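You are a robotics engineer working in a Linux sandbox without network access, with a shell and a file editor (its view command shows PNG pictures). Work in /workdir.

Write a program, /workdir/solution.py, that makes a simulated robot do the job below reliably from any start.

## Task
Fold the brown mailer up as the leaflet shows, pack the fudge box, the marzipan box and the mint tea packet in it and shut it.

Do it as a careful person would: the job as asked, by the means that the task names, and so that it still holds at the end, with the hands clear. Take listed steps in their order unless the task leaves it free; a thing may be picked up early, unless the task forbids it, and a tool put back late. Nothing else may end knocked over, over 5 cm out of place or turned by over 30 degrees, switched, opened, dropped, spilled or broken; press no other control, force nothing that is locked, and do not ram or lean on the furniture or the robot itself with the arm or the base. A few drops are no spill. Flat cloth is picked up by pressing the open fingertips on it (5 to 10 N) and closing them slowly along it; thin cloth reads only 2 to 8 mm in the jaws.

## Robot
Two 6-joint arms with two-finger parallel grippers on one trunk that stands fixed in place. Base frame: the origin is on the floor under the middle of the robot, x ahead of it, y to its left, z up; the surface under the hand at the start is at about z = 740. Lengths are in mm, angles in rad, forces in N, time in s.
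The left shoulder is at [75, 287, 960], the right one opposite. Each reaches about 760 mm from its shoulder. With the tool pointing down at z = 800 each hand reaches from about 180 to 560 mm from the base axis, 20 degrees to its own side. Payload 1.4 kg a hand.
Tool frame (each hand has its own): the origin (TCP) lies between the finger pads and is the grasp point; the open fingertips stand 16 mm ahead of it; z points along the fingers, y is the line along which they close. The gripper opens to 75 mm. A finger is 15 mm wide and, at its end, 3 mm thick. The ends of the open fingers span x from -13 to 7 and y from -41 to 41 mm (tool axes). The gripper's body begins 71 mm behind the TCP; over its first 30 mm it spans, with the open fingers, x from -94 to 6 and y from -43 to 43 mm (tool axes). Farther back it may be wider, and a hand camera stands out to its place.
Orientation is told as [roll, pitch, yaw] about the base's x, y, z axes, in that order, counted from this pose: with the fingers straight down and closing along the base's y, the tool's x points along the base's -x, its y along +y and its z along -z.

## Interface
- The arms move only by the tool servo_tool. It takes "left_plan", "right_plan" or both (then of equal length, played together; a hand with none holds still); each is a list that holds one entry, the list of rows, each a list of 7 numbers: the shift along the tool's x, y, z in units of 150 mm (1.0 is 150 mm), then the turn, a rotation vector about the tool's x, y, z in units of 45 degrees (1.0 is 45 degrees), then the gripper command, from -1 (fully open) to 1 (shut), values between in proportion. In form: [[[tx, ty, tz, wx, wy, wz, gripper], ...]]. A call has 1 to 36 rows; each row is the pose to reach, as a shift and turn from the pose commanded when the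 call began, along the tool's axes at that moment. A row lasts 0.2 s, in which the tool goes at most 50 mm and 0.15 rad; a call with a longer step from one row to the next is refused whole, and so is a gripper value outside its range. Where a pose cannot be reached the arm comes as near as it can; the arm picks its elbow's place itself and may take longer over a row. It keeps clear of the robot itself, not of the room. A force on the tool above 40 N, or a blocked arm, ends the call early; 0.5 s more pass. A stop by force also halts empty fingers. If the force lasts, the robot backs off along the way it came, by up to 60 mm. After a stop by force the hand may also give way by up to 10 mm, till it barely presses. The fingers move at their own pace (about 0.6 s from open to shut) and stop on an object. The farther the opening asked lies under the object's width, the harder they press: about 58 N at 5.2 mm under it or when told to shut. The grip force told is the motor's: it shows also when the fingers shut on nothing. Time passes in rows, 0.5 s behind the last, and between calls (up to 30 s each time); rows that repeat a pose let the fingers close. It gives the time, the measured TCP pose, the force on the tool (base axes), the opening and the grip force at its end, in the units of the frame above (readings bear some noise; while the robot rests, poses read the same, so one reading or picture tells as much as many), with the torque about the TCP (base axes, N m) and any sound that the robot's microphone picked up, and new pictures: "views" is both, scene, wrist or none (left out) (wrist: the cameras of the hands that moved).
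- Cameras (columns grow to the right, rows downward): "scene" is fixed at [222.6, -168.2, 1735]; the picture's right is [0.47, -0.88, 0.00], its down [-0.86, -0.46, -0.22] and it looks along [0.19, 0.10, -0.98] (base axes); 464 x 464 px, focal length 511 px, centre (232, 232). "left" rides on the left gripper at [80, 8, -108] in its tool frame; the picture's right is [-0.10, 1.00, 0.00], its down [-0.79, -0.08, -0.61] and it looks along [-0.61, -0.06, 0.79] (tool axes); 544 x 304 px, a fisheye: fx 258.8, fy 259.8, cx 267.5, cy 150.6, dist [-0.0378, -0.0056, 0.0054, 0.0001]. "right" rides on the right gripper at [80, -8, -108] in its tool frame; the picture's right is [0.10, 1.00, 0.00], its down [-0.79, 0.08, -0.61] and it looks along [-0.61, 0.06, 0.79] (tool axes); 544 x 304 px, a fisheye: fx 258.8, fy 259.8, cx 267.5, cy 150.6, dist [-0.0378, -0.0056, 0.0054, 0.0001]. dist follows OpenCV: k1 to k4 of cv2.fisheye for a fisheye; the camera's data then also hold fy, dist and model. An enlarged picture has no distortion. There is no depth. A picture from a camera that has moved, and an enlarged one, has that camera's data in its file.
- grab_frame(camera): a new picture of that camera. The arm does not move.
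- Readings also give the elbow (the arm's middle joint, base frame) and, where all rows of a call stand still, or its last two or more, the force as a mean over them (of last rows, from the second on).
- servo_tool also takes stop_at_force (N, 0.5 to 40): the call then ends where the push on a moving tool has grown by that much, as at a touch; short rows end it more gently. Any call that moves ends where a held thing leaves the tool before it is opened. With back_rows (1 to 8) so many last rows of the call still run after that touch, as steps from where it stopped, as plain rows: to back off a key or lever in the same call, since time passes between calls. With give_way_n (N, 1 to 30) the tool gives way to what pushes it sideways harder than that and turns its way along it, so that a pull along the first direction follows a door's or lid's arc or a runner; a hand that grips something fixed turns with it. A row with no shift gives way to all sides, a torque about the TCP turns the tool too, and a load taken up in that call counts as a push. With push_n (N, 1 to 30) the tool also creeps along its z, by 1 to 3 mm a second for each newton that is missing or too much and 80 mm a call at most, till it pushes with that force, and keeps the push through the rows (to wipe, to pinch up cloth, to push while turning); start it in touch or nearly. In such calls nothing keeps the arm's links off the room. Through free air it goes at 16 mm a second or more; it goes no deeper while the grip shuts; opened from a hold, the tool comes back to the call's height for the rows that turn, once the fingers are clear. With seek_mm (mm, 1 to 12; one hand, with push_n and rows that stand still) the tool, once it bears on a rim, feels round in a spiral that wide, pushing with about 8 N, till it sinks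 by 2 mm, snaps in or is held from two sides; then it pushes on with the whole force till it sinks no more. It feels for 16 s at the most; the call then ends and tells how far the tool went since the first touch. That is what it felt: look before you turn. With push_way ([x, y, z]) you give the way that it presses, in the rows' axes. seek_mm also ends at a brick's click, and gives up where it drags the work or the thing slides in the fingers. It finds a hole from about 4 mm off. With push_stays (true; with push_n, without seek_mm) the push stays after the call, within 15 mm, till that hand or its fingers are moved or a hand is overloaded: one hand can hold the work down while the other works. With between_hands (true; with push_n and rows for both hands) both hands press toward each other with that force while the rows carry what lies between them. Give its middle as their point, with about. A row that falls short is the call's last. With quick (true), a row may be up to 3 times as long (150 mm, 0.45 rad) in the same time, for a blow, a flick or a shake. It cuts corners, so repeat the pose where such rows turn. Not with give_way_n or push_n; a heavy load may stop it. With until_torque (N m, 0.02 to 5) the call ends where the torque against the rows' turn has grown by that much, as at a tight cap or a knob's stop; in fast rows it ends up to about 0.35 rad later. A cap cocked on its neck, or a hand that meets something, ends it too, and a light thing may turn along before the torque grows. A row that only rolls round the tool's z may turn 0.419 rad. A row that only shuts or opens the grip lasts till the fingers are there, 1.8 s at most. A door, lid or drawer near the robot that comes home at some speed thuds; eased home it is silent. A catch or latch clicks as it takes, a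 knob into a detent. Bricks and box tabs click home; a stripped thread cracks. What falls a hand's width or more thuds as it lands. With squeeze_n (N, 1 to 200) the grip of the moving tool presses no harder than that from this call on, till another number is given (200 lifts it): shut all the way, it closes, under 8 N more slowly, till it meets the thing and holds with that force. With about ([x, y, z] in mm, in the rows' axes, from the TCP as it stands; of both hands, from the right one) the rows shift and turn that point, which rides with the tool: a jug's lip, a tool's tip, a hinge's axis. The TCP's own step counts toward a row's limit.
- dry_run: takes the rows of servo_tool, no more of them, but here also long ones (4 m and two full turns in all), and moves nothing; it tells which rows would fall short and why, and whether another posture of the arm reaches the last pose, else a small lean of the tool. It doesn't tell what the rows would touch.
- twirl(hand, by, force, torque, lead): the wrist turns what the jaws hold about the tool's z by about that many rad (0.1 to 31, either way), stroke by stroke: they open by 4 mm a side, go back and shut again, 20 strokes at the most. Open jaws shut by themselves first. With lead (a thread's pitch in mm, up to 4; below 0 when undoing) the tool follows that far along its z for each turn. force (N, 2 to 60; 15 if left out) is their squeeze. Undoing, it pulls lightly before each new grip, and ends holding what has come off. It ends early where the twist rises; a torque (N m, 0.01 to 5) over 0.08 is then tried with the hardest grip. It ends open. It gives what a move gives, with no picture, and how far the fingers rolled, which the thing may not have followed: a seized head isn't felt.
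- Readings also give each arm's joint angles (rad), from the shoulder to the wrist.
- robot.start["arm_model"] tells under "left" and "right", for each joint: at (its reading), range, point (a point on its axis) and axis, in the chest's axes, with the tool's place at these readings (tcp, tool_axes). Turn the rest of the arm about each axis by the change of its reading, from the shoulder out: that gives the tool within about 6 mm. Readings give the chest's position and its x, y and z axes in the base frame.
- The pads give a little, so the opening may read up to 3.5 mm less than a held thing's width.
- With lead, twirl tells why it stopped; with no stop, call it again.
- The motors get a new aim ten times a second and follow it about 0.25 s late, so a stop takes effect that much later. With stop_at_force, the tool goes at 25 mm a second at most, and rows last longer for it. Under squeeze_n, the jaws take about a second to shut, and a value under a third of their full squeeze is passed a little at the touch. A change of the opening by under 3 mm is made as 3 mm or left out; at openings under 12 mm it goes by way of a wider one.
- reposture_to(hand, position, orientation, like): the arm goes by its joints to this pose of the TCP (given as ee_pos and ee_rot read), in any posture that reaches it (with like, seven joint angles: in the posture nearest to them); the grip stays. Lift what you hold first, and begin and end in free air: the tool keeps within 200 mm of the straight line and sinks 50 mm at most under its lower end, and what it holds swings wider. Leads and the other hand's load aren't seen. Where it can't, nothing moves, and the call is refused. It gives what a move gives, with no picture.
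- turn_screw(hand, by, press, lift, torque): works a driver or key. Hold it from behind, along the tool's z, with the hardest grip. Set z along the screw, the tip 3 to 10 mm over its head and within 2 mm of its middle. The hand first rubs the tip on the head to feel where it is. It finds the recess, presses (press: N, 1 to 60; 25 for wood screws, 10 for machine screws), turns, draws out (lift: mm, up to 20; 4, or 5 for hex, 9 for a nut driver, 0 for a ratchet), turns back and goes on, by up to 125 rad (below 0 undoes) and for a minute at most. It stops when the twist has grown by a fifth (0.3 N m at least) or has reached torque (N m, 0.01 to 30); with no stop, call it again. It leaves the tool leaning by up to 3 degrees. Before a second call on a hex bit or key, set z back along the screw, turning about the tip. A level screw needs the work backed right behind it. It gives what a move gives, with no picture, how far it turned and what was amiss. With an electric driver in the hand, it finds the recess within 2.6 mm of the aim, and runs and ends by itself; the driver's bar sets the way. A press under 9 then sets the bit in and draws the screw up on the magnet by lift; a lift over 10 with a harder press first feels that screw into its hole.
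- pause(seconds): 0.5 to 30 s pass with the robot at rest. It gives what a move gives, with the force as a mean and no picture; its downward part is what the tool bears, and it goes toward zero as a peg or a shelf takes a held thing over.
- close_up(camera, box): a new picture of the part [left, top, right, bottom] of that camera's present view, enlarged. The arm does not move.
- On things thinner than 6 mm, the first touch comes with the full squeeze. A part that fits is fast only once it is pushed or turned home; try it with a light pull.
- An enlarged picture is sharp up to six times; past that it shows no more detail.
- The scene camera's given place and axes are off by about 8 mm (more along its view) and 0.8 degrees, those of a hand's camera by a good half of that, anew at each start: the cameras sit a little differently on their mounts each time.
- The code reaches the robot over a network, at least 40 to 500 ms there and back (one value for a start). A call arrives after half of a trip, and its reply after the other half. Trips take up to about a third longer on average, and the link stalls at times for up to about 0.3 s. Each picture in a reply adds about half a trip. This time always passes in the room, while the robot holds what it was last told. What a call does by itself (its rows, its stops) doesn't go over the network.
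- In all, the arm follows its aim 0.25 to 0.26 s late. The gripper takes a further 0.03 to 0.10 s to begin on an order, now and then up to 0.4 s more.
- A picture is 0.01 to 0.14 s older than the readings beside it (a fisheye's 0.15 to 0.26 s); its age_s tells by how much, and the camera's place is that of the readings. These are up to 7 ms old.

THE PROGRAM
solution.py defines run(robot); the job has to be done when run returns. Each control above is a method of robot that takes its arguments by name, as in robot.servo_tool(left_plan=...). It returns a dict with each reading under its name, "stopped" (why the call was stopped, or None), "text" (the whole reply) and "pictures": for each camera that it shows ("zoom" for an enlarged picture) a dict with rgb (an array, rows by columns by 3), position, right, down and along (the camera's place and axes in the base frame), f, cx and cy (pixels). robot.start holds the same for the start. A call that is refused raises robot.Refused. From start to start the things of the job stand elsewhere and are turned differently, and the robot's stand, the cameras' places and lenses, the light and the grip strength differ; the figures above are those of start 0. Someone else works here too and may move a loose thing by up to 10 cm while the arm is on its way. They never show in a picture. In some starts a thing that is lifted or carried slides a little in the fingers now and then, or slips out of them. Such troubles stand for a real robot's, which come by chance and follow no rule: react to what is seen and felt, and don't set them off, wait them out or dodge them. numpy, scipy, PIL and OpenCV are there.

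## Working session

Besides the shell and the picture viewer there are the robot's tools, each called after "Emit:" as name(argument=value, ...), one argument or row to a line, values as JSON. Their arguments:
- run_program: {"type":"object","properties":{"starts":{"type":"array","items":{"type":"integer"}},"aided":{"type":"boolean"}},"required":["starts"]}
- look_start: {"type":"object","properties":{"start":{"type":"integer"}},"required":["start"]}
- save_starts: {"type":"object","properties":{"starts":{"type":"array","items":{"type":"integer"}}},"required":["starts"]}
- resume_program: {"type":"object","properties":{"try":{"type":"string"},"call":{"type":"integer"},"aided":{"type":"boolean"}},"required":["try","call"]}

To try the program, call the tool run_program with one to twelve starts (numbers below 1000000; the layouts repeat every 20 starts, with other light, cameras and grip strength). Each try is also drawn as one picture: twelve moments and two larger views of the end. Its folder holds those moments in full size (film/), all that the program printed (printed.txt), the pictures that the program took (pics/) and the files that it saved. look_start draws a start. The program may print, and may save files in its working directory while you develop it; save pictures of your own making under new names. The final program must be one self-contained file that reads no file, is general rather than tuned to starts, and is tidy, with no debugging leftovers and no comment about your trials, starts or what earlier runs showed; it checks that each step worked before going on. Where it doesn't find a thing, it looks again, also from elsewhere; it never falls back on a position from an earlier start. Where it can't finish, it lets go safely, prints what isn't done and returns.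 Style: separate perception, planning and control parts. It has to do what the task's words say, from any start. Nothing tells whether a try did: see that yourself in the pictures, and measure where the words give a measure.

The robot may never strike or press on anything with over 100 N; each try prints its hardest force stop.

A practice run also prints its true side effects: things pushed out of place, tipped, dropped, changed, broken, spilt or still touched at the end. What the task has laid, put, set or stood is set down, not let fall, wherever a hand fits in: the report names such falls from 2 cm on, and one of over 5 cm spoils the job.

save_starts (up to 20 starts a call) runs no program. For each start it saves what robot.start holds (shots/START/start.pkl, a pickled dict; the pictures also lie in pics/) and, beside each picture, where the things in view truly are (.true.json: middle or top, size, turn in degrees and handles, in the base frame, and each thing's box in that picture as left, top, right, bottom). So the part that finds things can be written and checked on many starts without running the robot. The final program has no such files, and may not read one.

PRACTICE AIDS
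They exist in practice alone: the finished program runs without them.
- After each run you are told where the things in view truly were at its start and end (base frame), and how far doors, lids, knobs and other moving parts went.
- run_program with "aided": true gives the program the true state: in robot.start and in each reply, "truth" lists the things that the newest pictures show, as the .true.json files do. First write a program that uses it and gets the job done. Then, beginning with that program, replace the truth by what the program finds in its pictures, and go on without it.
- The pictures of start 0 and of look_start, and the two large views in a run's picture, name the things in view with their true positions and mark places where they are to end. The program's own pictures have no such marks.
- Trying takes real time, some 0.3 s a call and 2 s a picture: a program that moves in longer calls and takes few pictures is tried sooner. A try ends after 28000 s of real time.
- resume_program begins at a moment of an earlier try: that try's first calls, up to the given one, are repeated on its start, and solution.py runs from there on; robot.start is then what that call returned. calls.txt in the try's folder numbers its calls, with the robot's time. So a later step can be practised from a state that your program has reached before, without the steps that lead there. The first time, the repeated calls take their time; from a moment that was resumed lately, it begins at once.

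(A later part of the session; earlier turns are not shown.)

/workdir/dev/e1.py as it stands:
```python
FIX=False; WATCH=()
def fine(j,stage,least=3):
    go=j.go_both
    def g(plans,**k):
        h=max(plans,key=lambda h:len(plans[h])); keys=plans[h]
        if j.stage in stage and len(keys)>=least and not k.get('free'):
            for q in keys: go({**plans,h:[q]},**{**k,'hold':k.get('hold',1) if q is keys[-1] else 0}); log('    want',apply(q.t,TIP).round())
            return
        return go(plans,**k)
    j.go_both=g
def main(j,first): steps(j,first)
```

Emit:
run_program(
  starts=[54,55,56,57,58,59,63,60],
  aided=true,
)

```text
start 54: the program ran to its end; ended at 915 s after 321 calls; force stops 0; side effects: none; picture: runs/160_start54/film.png
truly, at the start (base frame, mm): brown mailer middle [377.0, 0.0, 741.0], turned -91.0 degrees; fudge box middle [493.0, 189.0, 749.0], turned -62.0 degrees; brown mailer inside top [381.0, 0.0, 743.0], turned -91.0 degrees; marzipan box middle [529.0, -185.0, 749.0], turned 147.0 degrees; mint tea packet middle [635.0, -224.0, 749.0], turned 154.0 degrees; brown mailer left front ear middle [290.0, 118.0, 741.0], turned to -0.0 degrees (shut 90.0, open 0.0); brown mailer left outer wall middle [379.0, 125.0, 741.0], turned to -0.0 degrees (shut 90.0, open 0.0); brown mailer left wall top middle [380.0, 160.0, 741.0], turned to 0.0 degrees (shut 90.0, open 0.0); brown mailer left inner wall middle [381.0, 194.0, 741.0], turned to 0.0 degrees (shut 90.0, open 0.0); brown mailer right front ear middle [286.0, -115.0, 741.0], turned to -0.0 degrees (shut 90.0, open 0.0); brown mailer front wall middle [287.0, 2.0, 741.0], turned to 0.0 degrees (shut 90.0, open 0.0); brown mailer right wall top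 middle [374.0, -160.0, 741.0], turned to 0.0 degrees (shut 90.0, open 0.0); brown mailer right outer wall middle [375.0, -125.0, 741.0], turned to -0.0 degrees (shut 90.0, open 0.0); brown mailer right inner wall middle [373.0, -194.0, 741.0], turned to 0.0 degrees (shut 90.0, open 0.0); brown mailer left back ear middle [468.0, 114.0, 741.0], turned to 0.0 degrees (shut 90.0, open 0.0); brown mailer right back ear middle [464.0, -118.0, 741.0], turned to 0.0 degrees (shut 90.0, open 0.0)
truly, at the end (base frame, mm): brown mailer middle [355.0, 27.0, 741.0], turned -89.0 degrees; brown mailer left wall top middle [353.0, 117.0, 805.0], turned to 80.6 degrees (shut 90.0, open 0.0); brown mailer right wall top middle [357.0, -63.0, 805.0], turned to 82.4 degrees (shut 90.0, open 0.0); brown mailer left outer wall middle [353.0, 120.0, 773.0], turned to 89.6 degrees (shut 90.0, open 0.0); brown mailer right outer wall middle [357.0, -67.0, 773.0], turned to 89.6 degrees (shut 90.0, open 0.0); brown mailer left inner wall middle [353.0, 113.0, 775.0], turned to 98.7 degrees (shut 90.0, open 0.0); brown mailer right inner wall middle [357.0, -60.0, 774.0], turned to 96.9 degrees (shut 90.0, open 0.0); brown mailer right lid wing middle [357.0, -52.0, 779.0], turned to 97.6 degrees (shut 90.0, open 0.0); brown mailer lid middle [356.0, 27.0, 802.0], turned to 91.5 degrees (shut 90.0, open 0.0); waste strainer middle [311.0, 431.0, 765.0], turned -90.0 degrees; thumb screw middle [401.0, 431.0, 779.0], turned -90.0 degrees; brown mailer front wall middle [296.0, 26.0, 773.0], turned to 89.3 degrees (shut 90.0, open 0.0); brown mailer tuck flap middle [299.0, 26.0, 772.0], turned to 88.1 degrees (shut 90.0, open 0.0); brown mailer back wall middle [413.0, 28.0, 773.0], turned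 to 90.8 degrees (shut 90.0, open 0.0); long slat middle [411.0, -403.0, 770.0], turned -180.0 degrees; waste cover middle [491.0, 431.0, 765.0], turned -90.0 degrees
truly, parts that move: brown mailer left front ear turns from 90 (shut) to 0 (open) degrees: -0 at the start, -13.9 to 142.2 on the way, 89.5 at the end; brown mailer left outer wall turns from 90 (shut) to 0 (open) degrees: -0 at the start, -0 to 90.4 on the way, 89.6 at the end; brown mailer left wall top turns from 90 (shut) to 0 (open) degrees: 0 at the start, 0 to 96 on the way, 80.6 at the end; brown mailer left inner wall turns from 90 (shut) to 0 (open) degrees: 0 at the start, 0 to 105.3 on the way, 98.7 at the end; brown mailer right front ear turns from 90 (shut) to 0 (open) degrees: -0 at the start, -13.9 to 142.8 on the way, 89.5 at the end; brown mailer front wall turns from 90 (shut) to 0 (open) degrees: 0 at the start, 0 to 143 on the way, 89.3 at the end; brown mailer right wall top turns from 90 (shut) to 0 (open) degrees: 0 at the start, 0 to 84.2 on the way, 82.4 at the end; brown mailer right outer wall turns from 90 (shut) to 0 (open) degrees: -0 at the start, -0 to 90.4 on the way, 89.6 at the end

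start 55: the program ran to its end; ended at 868 s after 332 calls; force stops 0; side effects: none; picture: runs/160_start55/film.png
truly, at the start (base frame, mm): brown mailer middle [287.0, 115.0, 741.0], turned -102.0 degrees; fudge box middle [471.0, 314.0, 749.0], turned -77.0 degrees; brown mailer inside top [291.0, 114.0, 743.0], turned -102.0 degrees; marzipan box middle [359.0, -109.0, 749.0], turned -67.0 degrees; mint tea packet middle [455.0, -166.0, 749.0], turned -180.0 degrees; brown mailer left outer wall middle [313.0, 237.0, 741.0], turned to -0.0 degrees (shut 90.0, open 0.0); brown mailer left wall top middle [320.0, 271.0, 741.0], turned to 0.0 degrees (shut 90.0, open 0.0); brown mailer left back ear middle [398.0, 210.0, 741.0], turned to 0.0 degrees (shut 90.0, open 0.0); brown mailer right inner wall middle [248.0, -75.0, 741.0], turned to 0.0 degrees (shut 90.0, open 0.0); brown mailer left inner wall middle [327.0, 305.0, 741.0], turned to 0.0 degrees (shut 90.0, open 0.0); brown mailer right wall top middle [255.0, -42.0, 741.0], turned to 0.0 degrees (shut 90.0, open 0.0); brown mailer right back ear middle [351.0, -17.0, 741.0], turned to 0.0 degrees (shut 90.0, open 0.0); brown mailer right outer wall middle [262.0, -7.0, 741.0], turned to -0.0 degrees (shut 90.0, open 0.0); brown mailer left front ear middle [224.0, 247.0, 741.0], turned to -0.0 degrees (shut 90.0, open 0.0); brown mailer back wall middle [376.0, 96.0, 741.0], turned to -0.0 degrees (shut 90.0, open 0.0); brown mailer right lid wing middle [442.0, -25.0, 741.0], turned to 0.0 degrees (shut 90.0, open 0.0)
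truly, at the end (base frame, mm): brown mailer middle [355.0, 31.0, 741.0], turned -89.0 degrees; brown mailer left wall top middle [353.0, 121.0, 805.0], turned to 79.5 degrees (shut 90.0, open 0.0); brown mailer right wall top middle [358.0, -59.0, 805.0], turned to 80.8 degrees (shut 90.0, open 0.0); brown mailer left outer wall middle [353.0, 124.0, 773.0], turned to 89.7 degrees (shut 90.0, open 0.0); long slat middle [361.0, -303.0, 770.0], turned -180.0 degrees; brown mailer left inner wall middle [353.0, 117.0, 775.0], turned to 99.8 degrees (shut 90.0, open 0.0); brown mailer right outer wall middle [358.0, -63.0, 773.0], turned to 89.6 degrees (shut 90.0, open 0.0); brown mailer right inner wall middle [358.0, -56.0, 775.0], turned to 98.4 degrees (shut 90.0, open 0.0); short slat middle [361.0, -343.0, 770.0], turned -180.0 degrees; brown mailer lid middle [356.0, 31.0, 802.0], turned to 91.1 degrees (shut 90.0, open 0.0); long slat middle [361.0, -383.0, 770.0], turned -180.0 degrees; slat stand middle [361.0, -363.0, 752.0], turned -90.0 degrees; brown mailer front wall middle [296.0, 29.0, 773.0], turned to 89.2 degrees (shut 90.0, open 0.0); short slat middle [361.0, -423.0, 770.0], turned -180.0 degrees; thumb screw middle [351.0, 531.0, 779.0], turned -90.0 degrees; waste strainer middle [261.0, 531.0, 765.0], turned -90.0 degrees
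truly, parts that move: brown mailer left outer wall turns from 90 (shut) to 0 (open) degrees: -0 at the start, -0 to 90.4 on the way, 89.7 at the end; brown mailer left wall top turns from 90 (shut) to 0 (open) degrees: 0 at the start, 0 to 80.9 on the way, 79.5 at the end; brown mailer left back ear turns from 90 (shut) to 0 (open) degrees: 0 at the start, 0 to 152.5 on the way, 89.5 at the end; brown mailer right inner wall turns from 90 (shut) to 0 (open) degrees: 0 at the start, 0 to 100.9 on the way, 98.4 at the end; brown mailer left inner wall turns from 90 (shut) to 0 (open) degrees: 0 at the start, 0 to 111.9 on the way, 99.8 at the end; brown mailer right wall top turns from 90 (shut) to 0 (open) degrees: 0 at the start, 0 to 98.7 on the way, 80.8 at the end; brown mailer right back ear turns from 90 (shut) to 0 (open) degrees: 0 at the start, 0 to 156.3 on the way, 89.5 at the end; brown mailer right outer wall turns from 90 (shut) to 0 (open) degrees: -0 at the start, -0 to 90.4 on the way, 89.6 at the end

start 56: the program ran to its end; ended at 1029 s after 372 calls; force stops 0; side effects: none; picture: runs/160_start56/film.png
truly, at the start (base frame, mm): brown mailer middle [295.0, 8.0, 741.0], turned -90.0 degrees; fudge box middle [430.0, 204.0, 749.0], turned -57.0 degrees; brown mailer inside top [299.0, 8.0, 743.0], turned -90.0 degrees; marzipan box middle [438.0, -231.0, 749.0], turned 13.0 degrees; mint tea packet middle [538.0, -221.0, 749.0], turned -44.0 degrees; brown mailer left outer wall middle [296.0, 133.0, 741.0], turned to -0.0 degrees (shut 90.0, open 0.0); brown mailer left back ear middle [385.0, 123.0, 741.0], turned to 0.0 degrees (shut 90.0, open 0.0); brown mailer left wall top middle [296.0, 167.0, 741.0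], turned to 0.0 degrees (shut 90.0, open 0.0); brown mailer back wall middle [386.0, 7.0, 741.0], turned to -0.0 degrees (shut 90.0, open 0.0); brown mailer left inner wall middle [296.0, 202.0, 741.0], turned to 0.0 degrees (shut 90.0, open 0.0); brown mailer left front ear middle [207.0, 124.0, 741.0], turned to -0.0 degrees (shut 90.0, open 0.0); brown mailer front wall middle [205.0, 8.0, 741.0], turned to 0.0 degrees (shut 90.0, open 0.0); brown mailer left lid wing middle [476.0, 112.0, 741.0], turned to 0.0 degrees (shut 90.0, open 0.0); brown mailer lid middle [475.0, 6.0, 741.0], turned to -0.0 degrees (shut 90.0, open 0.0); brown mailer right wall top middle [294.0, -152.0, 741.0], turned to 0.0 degrees (shut 90.0, open 0.0); brown mailer right inner wall middle [294.0, -187.0, 741.0], turned to 0.0 degrees (shut 90.0, open 0.0)
truly, at the end (base frame, mm): brown mailer middle [356.0, 28.0, 741.0], turned -89.0 degrees; brown mailer right wall top middle [357.0, -63.0, 805.0], turned to 79.5 degrees (shut 90.0, open 0.0); brown mailer left wall top middle [355.0, 118.0, 805.0], turned to 81.0 degrees (shut 90.0, open 0.0); brown mailer right outer wall middle [357.0, -66.0, 773.0], turned to 89.7 degrees (shut 90.0, open 0.0); brown mailer left outer wall middle [355.0, 121.0, 773.0], turned to 89.6 degrees (shut 90.0, open 0.0); brown mailer right inner wall middle [357.0, -59.0, 775.0], turned to 99.7 degrees (shut 90.0, open 0.0); brown mailer left inner wall middle [355.0, 114.0, 775.0], turned to 98.3 degrees (shut 90.0, open 0.0); brown mailer right lid wing middle [358.0, -51.0, 779.0], turned to 98.7 degrees (shut 90.0, open 0.0); thumb screw middle [351.0, 431.0, 779.0], turned -90.0 degrees; brown mailer lid middle [357.0, 28.0, 802.0], turned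 to 91.5 degrees (shut 90.0, open 0.0); waste strainer middle [261.0, 431.0, 765.0], turned -90.0 degrees; brown mailer front wall middle [297.0, 27.0, 773.0], turned to 89.3 degrees (shut 90.0, open 0.0); brown mailer tuck flap middle [300.0, 27.0, 772.0], turned to 88.1 degrees (shut 90.0, open 0.0); long slat middle [361.0, -403.0, 770.0], turned -180.0 degrees; waste cover middle [441.0, 431.0, 765.0], turned -90.0 degrees; brown mailer back wall middle [414.0, 28.0, 773.0], turned to 90.8 degrees (shut 90.0, open 0.0)
truly, parts that move: brown mailer left outer wall turns from 90 (shut) to 0 (open) degrees: -0 at the start, -0 to 90.4 on the way, 89.6 at the end; brown mailer left back ear turns from 90 (shut) to 0 (open) degrees: 0 at the start, 0 to 153.3 on the way, 89.5 at the end; brown mailer left wall top turns from 90 (shut) to 0 (open) degrees: 0 at the start, 0 to 98.7 on the way, 81 at the end; brown mailer back wall turns from 90 (shut) to 0 (open) degrees: -0 at the start, -0 to 91.2 on the way, 90.8 at the end; brown mailer left inner wall turns from 90 (shut) to 0 (open) degrees: 0 at the start, 0 to 105.8 on the way, 98.3 at the end; brown mailer left front ear turns from 90 (shut) to 0 (open) degrees: -0 at the start, -14.9 to 142.1 on the way, 89.5 at the end; brown mailer front wall turns from 90 (shut) to 0 (open) degrees: 0 at the start, 0 to 143.5 on the way, 89.3 at the end; brown mailer left lid wing turns from 90 (shut) to 0 (open) degrees: 0 at the start, 0 to 166.7 on the way, 97.9 at the end

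start 57: the program ran to its end; ended at 902 s after 317 calls; force stops 0; side effects: none; picture: runs/160_start57/film.png
truly, at the start (base frame, mm): brown mailer middle [408.0, -32.0, 741.0], turned -55.0 degrees; fudge box middle [329.0, 349.0, 749.0], turned 2.0 degrees; brown mailer inside top [411.0, -30.0, 743.0], turned -55.0 degrees; marzipan box middle [629.0, -128.0, 749.0], turned 79.0 degrees; mint tea packet middle [623.0, -234.0, 749.0], turned -176.0 degrees; brown mailer left inner wall middle [297.0, 127.0, 741.0], turned to 0.0 degrees (shut 90.0, open 0.0); brown mailer left wall top middle [316.0, 99.0, 741.0], turned to 0.0 degrees (shut 90.0, open 0.0); brown mailer right front ear middle [401.0, -178.0, 741.0], turned to -0.0 degrees (shut 90.0, open 0.0); brown mailer left outer wall middle [336.0, 71.0, 741.0], turned to -0.0 degrees (shut 90.0, open 0.0); long slat middle [411.0, -303.0, 770.0], turned -180.0 degrees; brown mailer front wall middle [334.0, -83.0, 741.0], turned to 0.0 degrees (shut 90.0, open 0.0); brown mailer left back ear middle [415.0, 114.0, 741.0], turned to 0.0 degrees (shut 90.0, open 0.0); brown mailer left front ear middle [268.0, 12.0, 741.0], turned to -0.0 degrees (shut 90.0, open 0.0); brown mailer right outer wall middle [479.0, -134.0, 741.0], turned to -0.0 degrees (shut 90.0, open 0.0); short slat middle [411.0, -343.0, 770.0], turned -180.0 degrees; brown mailer right wall top middle [499.0, -163.0, 741.0], turned to 0.0 degrees (shut 90.0, open 0.0)
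truly, at the end (base frame, mm): brown mailer middle [352.0, 22.0, 741.0], turned -89.0 degrees; brown mailer left wall top middle [350.0, 112.0, 805.0], turned to 85.8 degrees (shut 90.0, open 0.0); brown mailer right wall top middle [354.0, -68.0, 805.0], turned to 82.8 degrees (shut 90.0, open 0.0); brown mailer left outer wall middle [349.0, 115.0, 773.0], turned to 89.6 degrees (shut 90.0, open 0.0); brown mailer right outer wall middle [354.0, -72.0, 773.0], turned to 89.6 degrees (shut 90.0, open 0.0); brown mailer left inner wall middle [350.0, 108.0, 774.0], turned to 93.5 degrees (shut 90.0, open 0.0); brown mailer right inner wall middle [353.0, -65.0, 774.0], turned to 96.5 degrees (shut 90.0, open 0.0); brown mailer right lid wing middle [354.0, -57.0, 779.0], turned to 97.6 degrees (shut 90.0, open 0.0); long slat middle [419.0, -280.0, 770.0], turned 178.0 degrees; short slat middle [413.0, -319.0, 770.0], turned 178.0 degrees; brown mailer lid middle [352.0, 22.0, 802.0], turned to 91.5 degrees (shut 90.0, open 0.0); long slat middle [412.0, -359.0, 770.0], turned 178.0 degrees; slat stand middle [413.0, -339.0, 752.0], turned -92.0 degrees; brown mailer front wall middle [292.0, 21.0, 773.0], turned to 89.3 degrees (shut 90.0, open 0.0); brown mailer tuck flap middle [295.0, 21.0, 772.0], turned to 88.1 degrees (shut 90.0, open 0.0); short slat middle [410.0, -399.0, 770.0], turned 178.0 degrees
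truly, parts that move: brown mailer left inner wall turns from 90 (shut) to 0 (open) degrees: 0 at the start, 0 to 110.3 on the way, 93.5 at the end; brown mailer left wall top turns from 90 (shut) to 0 (open) degrees: 0 at the start, 0 to 87.2 on the way, 85.8 at the end; brown mailer right front ear turns from 90 (shut) to 0 (open) degrees: -0 at the start, -14.6 to 142.5 on the way, 89.5 at the end; brown mailer left outer wall turns from 90 (shut) to 0 (open) degrees: -0 at the start, -0 to 90.4 on the way, 89.6 at the end; brown mailer front wall turns from 90 (shut) to 0 (open) degrees: 0 at the start, 0 to 143.3 on the way, 89.3 at the end; brown mailer left back ear turns from 90 (shut) to 0 (open) degrees: 0 at the start, 0 to 154.3 on the way, 89.5 at the end; brown mailer left front ear turns from 90 (shut) to 0 (open) degrees: -0 at the start, -14.6 to 142.7 on the way, 89.5 at the end; brown mailer right outer wall turns from 90 (shut) to 0 (open) degrees: -0 at the start, -0 to 90.4 on the way, 89.6 at the end

start 58: the program ran to its end; ended at 898 s after 316 calls; force stops 0; side effects: none; picture: runs/160_start58/film.png
truly, at the start (base frame, mm): brown mailer middle [300.0, 17.0, 741.0], turned -105.0 degrees; fudge box middle [450.0, 346.0, 749.0], turned 5.0 degrees; brown mailer inside top [304.0, 16.0, 743.0], turned -105.0 degrees; marzipan box middle [437.0, -219.0, 749.0], turned 7.0 degrees; mint tea packet middle [623.0, -167.0, 749.0], turned -157.0 degrees; short slat middle [411.0, -423.0, 770.0], turned -180.0 degrees; long slat middle [411.0, -383.0, 770.0], turned -180.0 degrees; brown mailer left outer wall middle [332.0, 138.0, 741.0], turned to -0.0 degrees (shut 90.0, open 0.0); brown mailer left wall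 top middle [341.0, 171.0, 741.0], turned to 0.0 degrees (shut 90.0, open 0.0); brown mailer left front ear middle [244.0, 152.0, 741.0], turned to -0.0 degrees (shut 90.0, open 0.0); brown mailer left inner wall middle [350.0, 204.0, 741.0], turned to 0.0 degrees (shut 90.0, open 0.0); short slat middle [411.0, -343.0, 770.0], turned -180.0 degrees; slat stand middle [411.0, -363.0, 752.0], turned -90.0 degrees; brown mailer left back ear middle [416.0, 106.0, 741.0], turned to 0.0 degrees (shut 90.0, open 0.0); brown mailer front wall middle [213.0, 40.0, 741.0], turned to 0.0 degrees (shut 90.0, open 0.0); long slat middle [411.0, -303.0, 770.0], turned -180.0 degrees
truly, at the end (base frame, mm): brown mailer middle [334.0, 27.0, 741.0], turned -92.0 degrees; brown mailer right wall top middle [332.0, -64.0, 805.0], turned to 80.6 degrees (shut 90.0, open 0.0); brown mailer left wall top middle [337.0, 117.0, 805.0], turned to 81.3 degrees (shut 90.0, open 0.0); brown mailer right outer wall middle [332.0, -67.0, 773.0], turned to 89.6 degrees (shut 90.0, open 0.0); brown mailer left outer wall middle [337.0, 120.0, 773.0], turned to 89.6 degrees (shut 90.0, open 0.0); brown mailer right inner wall middle [332.0, -60.0, 775.0], turned to 98.7 degrees (shut 90.0, open 0.0); brown mailer left inner wall middle [337.0, 113.0, 775.0], turned to 97.9 degrees (shut 90.0, open 0.0); long slat middle [411.0, -303.0, 770.0], turned -180.0 degrees; short slat middle [411.0, -343.0, 770.0], turned -180.0 degrees; brown mailer lid middle [335.0, 27.0, 802.0], turned to 91.5 degrees (shut 90.0, open 0.0); brown mailer front wall middle [275.0, 28.0, 773.0], turned to 89.3 degrees (shut 90.0, open 0.0); brown mailer tuck flap middle [278.0, 28.0, 772.0], turned to 88.1 degrees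 (shut 90.0, open 0.0); long slat middle [411.0, -383.0, 770.0], turned -180.0 degrees; slat stand middle [411.0, -363.0, 752.0], turned -90.0 degrees; brown mailer back wall middle [393.0, 25.0, 773.0], turned to 90.8 degrees (shut 90.0, open 0.0); short slat middle [411.0, -423.0, 770.0], turned -180.0 degrees
truly, parts that move: brown mailer left outer wall turns from 90 (shut) to 0 (open) degrees: -0 at the start, -0 to 91.7 on the way, 89.6 at the end; brown mailer left wall top turns from 90 (shut) to 0 (open) degrees: 0 at the start, 0 to 81.7 on the way, 81.3 at the end; brown mailer left front ear turns from 90 (shut) to 0 (open) degrees: -0 at the start, -15 to 145.4 on the way, 89.5 at the end; brown mailer left inner wall turns from 90 (shut) to 0 (open) degrees: 0 at the start, 0 to 112.2 on the way, 97.9 at the end; brown mailer left back ear turns from 90 (shut) to 0 (open) degrees: 0 at the start, 0 to 153.8 on the way, 89.5 at the end; brown mailer front wall turns from 90 (shut) to 0 (open) degrees: 0 at the start, 0 to 143.5 on the way, 89.3 at the end; brown mailer right inner wall turns from 90 (shut) to 0 (open) degrees: 0 at the start, 0 to 107.6 on the way, 98.7 at the end; brown mailer right wall top turns from 90 (shut) to 0 (open) degrees: 0 at the start, 0 to 98.2 on the way, 80.6 at the end

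start 59: the program ran to its end; ended at 846 s after 280 calls; force stops 0; side effects: none; picture: runs/160_start59/film.png
truly, at the start (base frame, mm): brown mailer middle [313.0, 92.0, 741.0], turned -63.0 degrees; fudge box middle [516.0, 329.0, 749.0], turned 91.0 degrees; brown mailer inside top [317.0, 94.0, 743.0], turned -63.0 degrees; marzipan box middle [465.0, -176.0, 749.0], turned 3.0 degrees; mint tea packet middle [355.0, -215.0, 749.0], turned -143.0 degrees; short slat middle [361.0, -423.0, 770.0], turned -180.0 degrees; long slat middle [361.0, -383.0, 770.0], turned -180.0 degrees; brown mailer back wall middle [394.0, 134.0, 741.0], turned to -0.0 degrees (shut 90.0, open 0.0); brown mailer left back ear middle [339.0, 237.0, 741.0], turned to 0.0 degrees (shut 90.0, open 0.0); short slat middle [361.0, -343.0, 770.0], turned -180.0 degrees; brown mailer left lid wing middle [425.0, 269.0, 741.0], turned to 0.0 degrees (shut 90.0, open 0.0); brown mailer lid middle [473.0, 175.0, 741.0], turned to -0.0 degrees (shut 90.0, open 0.0); slat stand middle [361.0, -363.0, 752.0], turned -90.0 degrees; brown mailer left outer wall middle [256.0, 203.0, 741.0], turned to -0.0 degrees (shut 90.0, open 0.0); long slat middle [361.0, -303.0, 770.0], turned -180.0 degrees; brown mailer left wall top middle [240.0, 234.0, 741.0], turned to 0.0 degrees (shut 90.0, open 0.0)
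truly, at the end (base frame, mm): brown mailer middle [356.0, 30.0, 741.0], turned -89.0 degrees; brown mailer left wall top middle [354.0, 120.0, 805.0], turned to 81.1 degrees (shut 90.0, open 0.0); brown mailer right wall top middle [358.0, -60.0, 805.0], turned to 80.4 degrees (shut 90.0, open 0.0); brown mailer left outer wall middle [354.0, 123.0, 773.0], turned to 89.6 degrees (shut 90.0, open 0.0); brown mailer left inner wall middle [354.0, 116.0, 775.0], turned to 98.2 degrees (shut 90.0, open 0.0); long slat middle [361.0, -303.0, 770.0], turned -180.0 degrees; brown mailer right outer wall middle [358.0, -64.0, 773.0], turned to 89.6 degrees (shut 90.0, open 0.0); brown mailer right inner wall middle [358.0, -57.0, 775.0], turned to 98.9 degrees (shut 90.0, open 0.0); short slat middle [361.0, -343.0, 770.0], turned -180.0 degrees; brown mailer lid middle [357.0, 30.0, 802.0], turned to 91.5 degrees (shut 90.0, open 0.0); long slat middle [361.0, -383.0, 770.0], turned -180.0 degrees; slat stand middle [361.0, -363.0, 752.0], turned -90.0 degrees; brown mailer front wall middle [297.0, 29.0, 773.0], turned to 89.3 degrees (shut 90.0, open 0.0); brown mailer back wall middle [415.0, 31.0, 773.0], turned to 90.8 degrees (shut 90.0, open 0.0); short slat middle [361.0, -423.0, 770.0], turned -180.0 degrees; thumb screw middle [351.0, 531.0, 779.0], turned -90.0 degrees
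truly, parts that move: brown mailer back wall turns from 90 (shut) to 0 (open) degrees: -0 at the start, -0 to 91.2 on the way, 90.8 at the end; brown mailer left back ear turns from 90 (shut) to 0 (open) degrees: 0 at the start, 0 to 150.9 on the way, 89.5 at the end; brown mailer left lid wing turns from 90 (shut) to 0 (open) degrees: 0 at the start, 0 to 168.1 on the way, 97.6 at the end; brown mailer lid turns from 90 (shut) to 0 (open) degrees: -0 at the start, -23.7 to 91.5 on the way, 91.5 at the end; brown mailer left outer wall turns from 90 (shut) to 0 (open) degrees: -0 at the start, -0 to 91.3 on the way, 89.6 at the end; brown mailer left wall top turns from 90 (shut) to 0 (open) degrees: 0 at the start, 0 to 81.8 on the way, 81.1 at the end; brown mailer right front ear turns from 90 (shut) to 0 (open) degrees: -0 at the start, -16.3 to 142.1 on the way, 89.5 at the end; brown mailer left inner wall turns from 90 (shut) to 0 (open) degrees: 0 at the start, 0 to 111 on the way, 98.2 at the end

start 63: the program ran to its end; ended at 985 s after 362 calls; force stops 0; side effects: none; picture: runs/160_start63/film.png
truly, at the start (base frame, mm): brown mailer middle [354.0, 169.0, 741.0], turned -89.0 degrees; fudge box middle [526.0, 356.0, 749.0], turned -118.0 degrees; brown mailer inside top [358.0, 169.0, 743.0], turned -89.0 degrees; marzipan box middle [283.0, -158.0, 749.0], turned 78.0 degrees; mint tea packet middle [540.0, -65.0, 749.0], turned 156.0 degrees; brown mailer right inner wall middle [359.0, -25.0, 741.0], turned to 0.0 degrees (shut 90.0, open 0.0); brown mailer right front ear middle [268.0, 51.0, 741.0], turned to -0.0 degrees (shut 90.0, open 0.0); brown mailer right wall top middle [358.0, 9.0, 741.0], turned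 to 0.0 degrees (shut 90.0, open 0.0); brown mailer left outer wall middle [351.0, 294.0, 741.0], turned to -0.0 degrees (shut 90.0, open 0.0); brown mailer left front ear middle [262.0, 283.0, 741.0], turned to -0.0 degrees (shut 90.0, open 0.0); brown mailer right outer wall middle [357.0, 44.0, 741.0], turned to -0.0 degrees (shut 90.0, open 0.0); brown mailer front wall middle [264.0, 167.0, 741.0], turned to 0.0 degrees (shut 90.0, open 0.0); brown mailer left wall top middle [350.0, 329.0, 741.0], turned to 0.0 degrees (shut 90.0, open 0.0); brown mailer left inner wall middle [349.0, 363.0, 741.0], turned to 0.0 degrees (shut 90.0, open 0.0); brown mailer left back ear middle [440.0, 287.0, 741.0], turned to 0.0 degrees (shut 90.0, open 0.0); brown mailer back wall middle [445.0, 171.0, 741.0], turned to -0.0 degrees (shut 90.0, open 0.0)
truly, at the end (base frame, mm): brown mailer middle [350.0, 28.0, 741.0], turned -90.0 degrees; brown mailer left wall top middle [350.0, 118.0, 805.0], turned to 78.5 degrees (shut 90.0, open 0.0); brown mailer right wall top middle [351.0, -62.0, 805.0], turned to 80.3 degrees (shut 90.0, open 0.0); long slat middle [411.0, -253.0, 770.0], turned -180.0 degrees; brown mailer left outer wall middle [350.0, 121.0, 773.0], turned to 89.7 degrees (shut 90.0, open 0.0); brown mailer left inner wall middle [350.0, 114.0, 775.0], turned to 100.7 degrees (shut 90.0, open 0.0); brown mailer right outer wall middle [351.0, -66.0, 773.0], turned to 89.6 degrees (shut 90.0, open 0.0); brown mailer right inner wall middle [351.0, -59.0, 775.0], turned to 98.9 degrees (shut 90.0, open 0.0); brown mailer right lid wing middle [351.0, -51.0, 779.0], turned to 97.3 degrees (shut 90.0, open 0.0); short slat middle [411.0, -293.0, 770.0], turned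 -180.0 degrees; long slat middle [411.0, -333.0, 770.0], turned -180.0 degrees; slat stand middle [411.0, -313.0, 752.0], turned -90.0 degrees; brown mailer lid middle [351.0, 28.0, 802.0], turned to 91.5 degrees (shut 90.0, open 0.0); short slat middle [411.0, -373.0, 770.0], turned -180.0 degrees; brown mailer front wall middle [291.0, 27.0, 773.0], turned to 89.3 degrees (shut 90.0, open 0.0); brown mailer tuck flap middle [294.0, 27.0, 772.0], turned to 88.1 degrees (shut 90.0, open 0.0)
truly, parts that move: brown mailer right inner wall turns from 90 (shut) to 0 (open) degrees: 0 at the start, 0 to 106.8 on the way, 98.9 at the end; brown mailer right front ear turns from 90 (shut) to 0 (open) degrees: -0 at the start, -16.1 to 142.2 on the way, 89.5 at the end; brown mailer right wall top turns from 90 (shut) to 0 (open) degrees: 0 at the start, 0 to 98.7 on the way, 80.3 at the end; brown mailer left outer wall turns from 90 (shut) to 0 (open) degrees: -0 at the start, -0 to 90.4 on the way, 89.7 at the end; brown mailer left front ear turns from 90 (shut) to 0 (open) degrees: -0 at the start, -16.1 to 143.9 on the way, 89.5 at the end; brown mailer right outer wall turns from 90 (shut) to 0 (open) degrees: -0 at the start, -0 to 90.4 on the way, 89.6 at the end; brown mailer front wall turns from 90 (shut) to 0 (open) degrees: 0 at the start, 0 to 143.7 on the way, 89.3 at the end; brown mailer left wall top turns from 90 (shut) to 0 (open) degrees: 0 at the start, 0 to 80.5 on the way, 78.5 at the end

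start 60: the program ran to its end; ended at 931 s after 312 calls; force stops 0; side effects: none; picture: runs/160_start60/film.png
truly, at the start (base frame, mm): brown mailer middle [307.0, -45.0, 741.0], turned -65.0 degrees; fudge box middle [508.0, 228.0, 749.0], turned -31.0 degrees; brown mailer inside top [311.0, -44.0, 743.0], turned -65.0 degrees; marzipan box middle [251.0, -256.0, 749.0], turned -16.0 degrees; mint tea packet middle [545.0, -277.0, 749.0], turned 94.0 degrees; long slat middle [361.0, -403.0, 770.0], turned -180.0 degrees; brown mailer right inner wall middle [389.0, -222.0, 741.0], turned to 0.0 degrees (shut 90.0, open 0.0); brown mailer right wall top middle [374.0, -191.0, 741.0], turned to 0.0 degrees (shut 90.0, open 0.0); brown mailer left outer wall middle [255.0, 68.0, 741.0], turned to -0.0 degrees (shut 90.0, open 0.0); brown mailer left wall top middle [240.0, 100.0, 741.0], turned to 0.0 degrees (shut 90.0, open 0.0); short slat middle [361.0, -443.0, 770.0], turned -180.0 degrees; brown mailer left inner wall middle [226.0, 131.0, 741.0], turned to 0.0 degrees (shut 90.0, open 0.0); brown mailer right outer wall middle [360.0, -159.0, 741.0], turned to -0.0 degrees (shut 90.0, open 0.0); brown mailer left back ear middle [340.0, 97.0, 741.0], turned to 0.0 degrees (shut 90.0, open 0.0); brown mailer right front ear middle [275.0, -188.0, 741.0], turned to -0.0 degrees (shut 90.0, open 0.0); brown mailer left front ear middle [178.0, 23.0, 741.0], turned to -0.0 degrees (shut 90.0, open 0.0)
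truly, at the end (base frame, mm): brown mailer middle [350.0, 30.0, 741.0], turned -89.0 degrees; brown mailer left wall top middle [348.0, 120.0, 805.0], turned to 80.6 degrees (shut 90.0, open 0.0); brown mailer right wall top middle [352.0, -60.0, 805.0], turned to 81.7 degrees (shut 90.0, open 0.0); brown mailer right outer wall middle [352.0, -64.0, 773.0], turned to 89.6 degrees (shut 90.0, open 0.0); brown mailer left outer wall middle [348.0, 123.0, 773.0], turned to 89.6 degrees (shut 90.0, open 0.0); brown mailer left inner wall middle [348.0, 116.0, 775.0], turned to 98.6 degrees (shut 90.0, open 0.0); brown mailer right inner wall middle [352.0, -57.0, 774.0], turned to 97.6 degrees (shut 90.0, open 0.0); brown mailer right lid wing middle [353.0, -49.0, 779.0], turned to 97.2 degrees (shut 90.0, open 0.0); thumb screw middle [351.0, 431.0, 779.0], turned -90.0 degrees; brown mailer lid middle [351.0, 30.0, 802.0], turned to 91.5 degrees (shut 90.0, open 0.0); waste strainer middle [261.0, 431.0, 765.0], turned -90.0 degrees; brown mailer front wall middle [291.0, 28.0, 773.0], turned to 89.3 degrees (shut 90.0, open 0.0); long slat middle [361.0, -403.0, 770.0], turned -180.0 degrees; waste cover middle [441.0, 431.0, 765.0], turned -90.0 degrees; short slat middle [361.0, -443.0, 770.0], turned -180.0 degrees; waste bowl middle [261.0, 521.0, 780.0], turned -90.0 degrees
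truly, parts that move: brown mailer right inner wall turns from 90 (shut) to 0 (open) degrees: 0 at the start, 0 to 110.4 on the way, 97.6 at the end; brown mailer right wall top turns from 90 (shut) to 0 (open) degrees: 0 at the start, 0 to 83 on the way, 81.7 at the end; brown mailer left outer wall turns from 90 (shut) to 0 (open) degrees: -0 at the start, -0 to 90.4 on the way, 89.6 at the end; brown mailer left wall top turns from 90 (shut) to 0 (open) degrees: 0 at the start, 0 to 98.3 on the way, 80.6 at the end; brown mailer left inner wall turns from 90 (shut) to 0 (open) degrees: 0 at the start, 0 to 107.6 on the way, 98.6 at the end; brown mailer right outer wall turns from 90 (shut) to 0 (open) degrees: -0 at the start, -0 to 91 on the way, 89.6 at the end; brown mailer left back ear turns from 90 (shut) to 0 (open) degrees: 0 at the start, 0 to 150.7 on the way, 89.5 at the end; brown mailer right front ear turns from 90 (shut) to 0 (open) degrees: -0 at the start, -13.6 to 144.4 on the way, 89.5 at the end
```

```bash
cd /workdir; ./s2 160
```

```text
--- 160_start54 [0] [1] @15 @23 [2] @35 Lbe=16 @46 Lbe=87 [3] @58 Rbe=1 @70 Rbe=20 @81 Rbe=88 [4] @94 back=24 @107 back=38 [5] @111 front=0 base=38 @120 front=80 base=3 [6] @133 Lfe=83 [7] @148n4 Rfe=84 [8] @149 Rfe=83 @175 Rout=90 front:88/84 [9] @176 Lfe=84 front:88/84 @198 Lout=93 [10] @210 fudg @224 marz @235 @247 mint @255 [11] @271 flap=56 lid=3 [12] @286n6 Rwing=99 [13] @300n4 Lwing=99 [14] @319n4 lid=85 lid:85/92 flap:100/88 shut? 87.4~1.3 sh0.90 91.5 
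--- 160_start55 [0] [1] @15 @23 [2] @35 Lbe=20 @46 Lbe=89 [3] @58 Rbe=16 @69 Rbe=91 [4] @82 back=23 @95 back=33 @108 back=36 [5] @112 front=0 base=37 @121 front=83 base=1 [6] @134 Lfe=84 [7] @149n4 Rfe=84 [8] @150 Lfe=83 @175 Lout=92 front:89/84 [9] @176 Rfe=83 front:89/84 @196 Rout=92 [10] 
 !! packing the fudge box: it is not in the hand
 @203 packed? fudg False (array([172., 154., 9]), '-80', 0) @216 @228 fudg @242 marz @256 mint @264 [11] @280sh0.83 flap=56 lid=4 [12] @295n6sh0.85 Rwing=99 [13] @309n4 Lwing=100 [14] @330 lid=86 lid:86/91 flap:100/88 shut? 88.8~1.0 sh0.92 91.1 
--- 160_start56 [0] [1] @15 @24 @32 [2] @44 Lbe=4 @56 Lbe=29 @67 Lbe=88 [3] @79 Rbe=2 @91 Rbe=2 @103 Rbe=2 @115 Rbe=5 @127 Rbe=25 @138 Rbe=90 [4] @151 back=24 @164 back=38 [5] @168 front=-0 base=35 @177 front=80 base=3 [6] @190 Lfe=83 [7] @203 Rfe=85 [8] @204 Rfe=84 @231 Rout=91 Rin:96/100 [9] @234n4 Lfe=83 @256 Lout=93 [10] @268 fudg @282 marz @293 @305 mint @313 [11] @329 flap=56 lid=4 [12] @341 Rwing=102 [13] @353sh0.84 Lwing=100 [14] @370 lid=86 lid:86/92 flap:100/88 shut? 89.0~1.1 sh0.90 91.5 
--- 160_start57 [0] [1] @14 @22 [2] @34 Lbe=21 @45 Lbe=90 [3] @57 Rbe=20 @68 Rbe=90 [4] @81 back=25 @94 back=38 [5] @98 front=0 base=38 @107 front=82 base=1 [6] @122n4 Lfe=84 [7] @135 Rfe=83 [8] @136 Lfe=83 @160 Lout=92 Ltop:82/86 Rbe:90/84 [9] @161 Rfe=83 Rbe:89/84 @182 Rout=92 [10] @194 fudg @208 mint @219 @231 marz @242 @250 [11] @266 flap=55 lid=3 [12] @280n4sh0.85 Rwing=99 [13] @294n4 Lwing=100 Lwing:100/97 [14] @315n4 lid=85 Lwing:100/96 lid:85/92 flap:100/88 shut? 88.5~1.2 sh0.94 91.5 
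--- 160_start58 [0] [1] @14 [2] @26 Lbe=20 @37 Lbe=90 [3] @49 Rbe=2 @61 Rbe=19 @72 Rbe=89 [4] @85 back=24 @98 back=36 [5] @102 front=0 base=37 @111 front=82 base=1 [6] @126n4 Lfe=85 [7] @141n4 Rfe=84 [8] @144n4 Lfe=85 @168 Lout=91 [9] @169 Rfe=84 @191 Rout=92 [10] @203 fudg @217 marz @231 mint @240 [11] @256 flap=55 lid=3 [12] @270n4 Rwing=99 [13] @282sh0.84 Lwing=26 Lwing:26/20 @294 Lwing=100 Lwing:100/96 [14] @314n4 lid=85 lid:85/92 Lwing:100/96 flap:100/88 shut? 88.4~1.1 sh0.92 91.5 
--- 160_start59 [0] [1] @14 [2] @26 Lbe=16 @37 Lbe=88 [3] @49 Rbe=19 @60 Rbe=91 [4] @73 back=23 @86 back=36 [5] @90 front=-0 base=37 @99 front=83 base=1 [6] @114n4 Lfe=85 [7] @129n4 Rfe=84 [8] @132n4 Lfe=84 @154 Lout=92 Rbe:92/88 [9] @155 Rfe=84 @175sh0.84 Rout=92 [10] @187 fudg @201 marz @215 mint [11] @231 flap=57 lid=2 [12] @245n4 Rwing=101 [13] @257 Lwing=101 [14] @278n4 lid=85 lid:85/92 flap:100/88 shut? 88.2~1.1 sh0.95 91.5 
--- 160_start60 [0] [1] @14 [2] @26 Lbe=21 @37 Lbe=88 [3] @49 Rbe=18 @60 Rbe=89 [4] @73 back=23 @86 back=32 @99 back=37 [5] @103 front=0 base=38 @112 front=82 base=1 [6] @128n6 Lfe=83 [7] @143n4 Rfe=85 [8] @144 Rfe=84 @167 Rout=91 [9] @171n6 Lfe=84 @192 Lout=93 [10] @204 fudg @218 mint @229 @241 marz @250 [11] @266sh0.84 flap=56 lid=4 [12] @278sh0.85 Rwing=100 [13] @290sh0.81 Lwing=100 [14] shut? 0.1~1.1 sh0.81 0.2 @310n4 lid=85 lid:85/92 flap:100/88 shut? 88.6~1.2 sh0.91 91.5 
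--- 160_start63 [0] [1] @15 @24 @33 @41 [2] @53 Lbe=3 @65 Lbe=25 @76 Lbe=90 [3] @88 Rbe=14 @99 Rbe=89 [4] @112 back=22 @125 back=35 [5] @129 front=0 base=35 @138 front=81 base=1 [6] @151 Lfe=84 [7] @166n4 Rfe=84 [8] @167 Lfe=84 @182 back=39 @206 Lout=93 Lout:93/90 Lin:96/100 [9] @209n4 Rfe=83 @229 Rout=92 [10] @241 fudg 
 !! packing the marzipan box: it is not in the hand
 @250 packed? marz False (array([91., -198., 9]), '-1', 0) @263 @275 marz @289 mint @299 [11] @315sh0.83 flap=57 lid=3 [12] @330n6sh0.79 Rwing=100 [13] @342 Lwing=101 [14] shut? 0.2~1.1 sh0.86 1.4 @360n4 lid=86 lid:86/92 flap:100/88 shut? 88.5~1.1 sh0.95 91.5 
```

```bash
cd /workdir; wc -l src/*.py; ls runs | tail -12; cat final.sh mk.sh
```

```text
    97 src/a_geometry.py
    72 src/b_mailer.py
   100 src/c_arm.py
   301 src/d_vision.py
   299 src/e_sight.py
   438 src/f_plan.py
   106 src/g_control.py
   206 src/h_job.py
   651 src/i_steps.py
  2270 total
157_start50
157_start51
158_start43
159_start43
160_start54
160_start55
160_start56
160_start57
160_start58
160_start59
160_start60
160_start63
cat src/*.py > solution.py
cat src/*.py dev/exp.py dev/e1.py > solution.py
```

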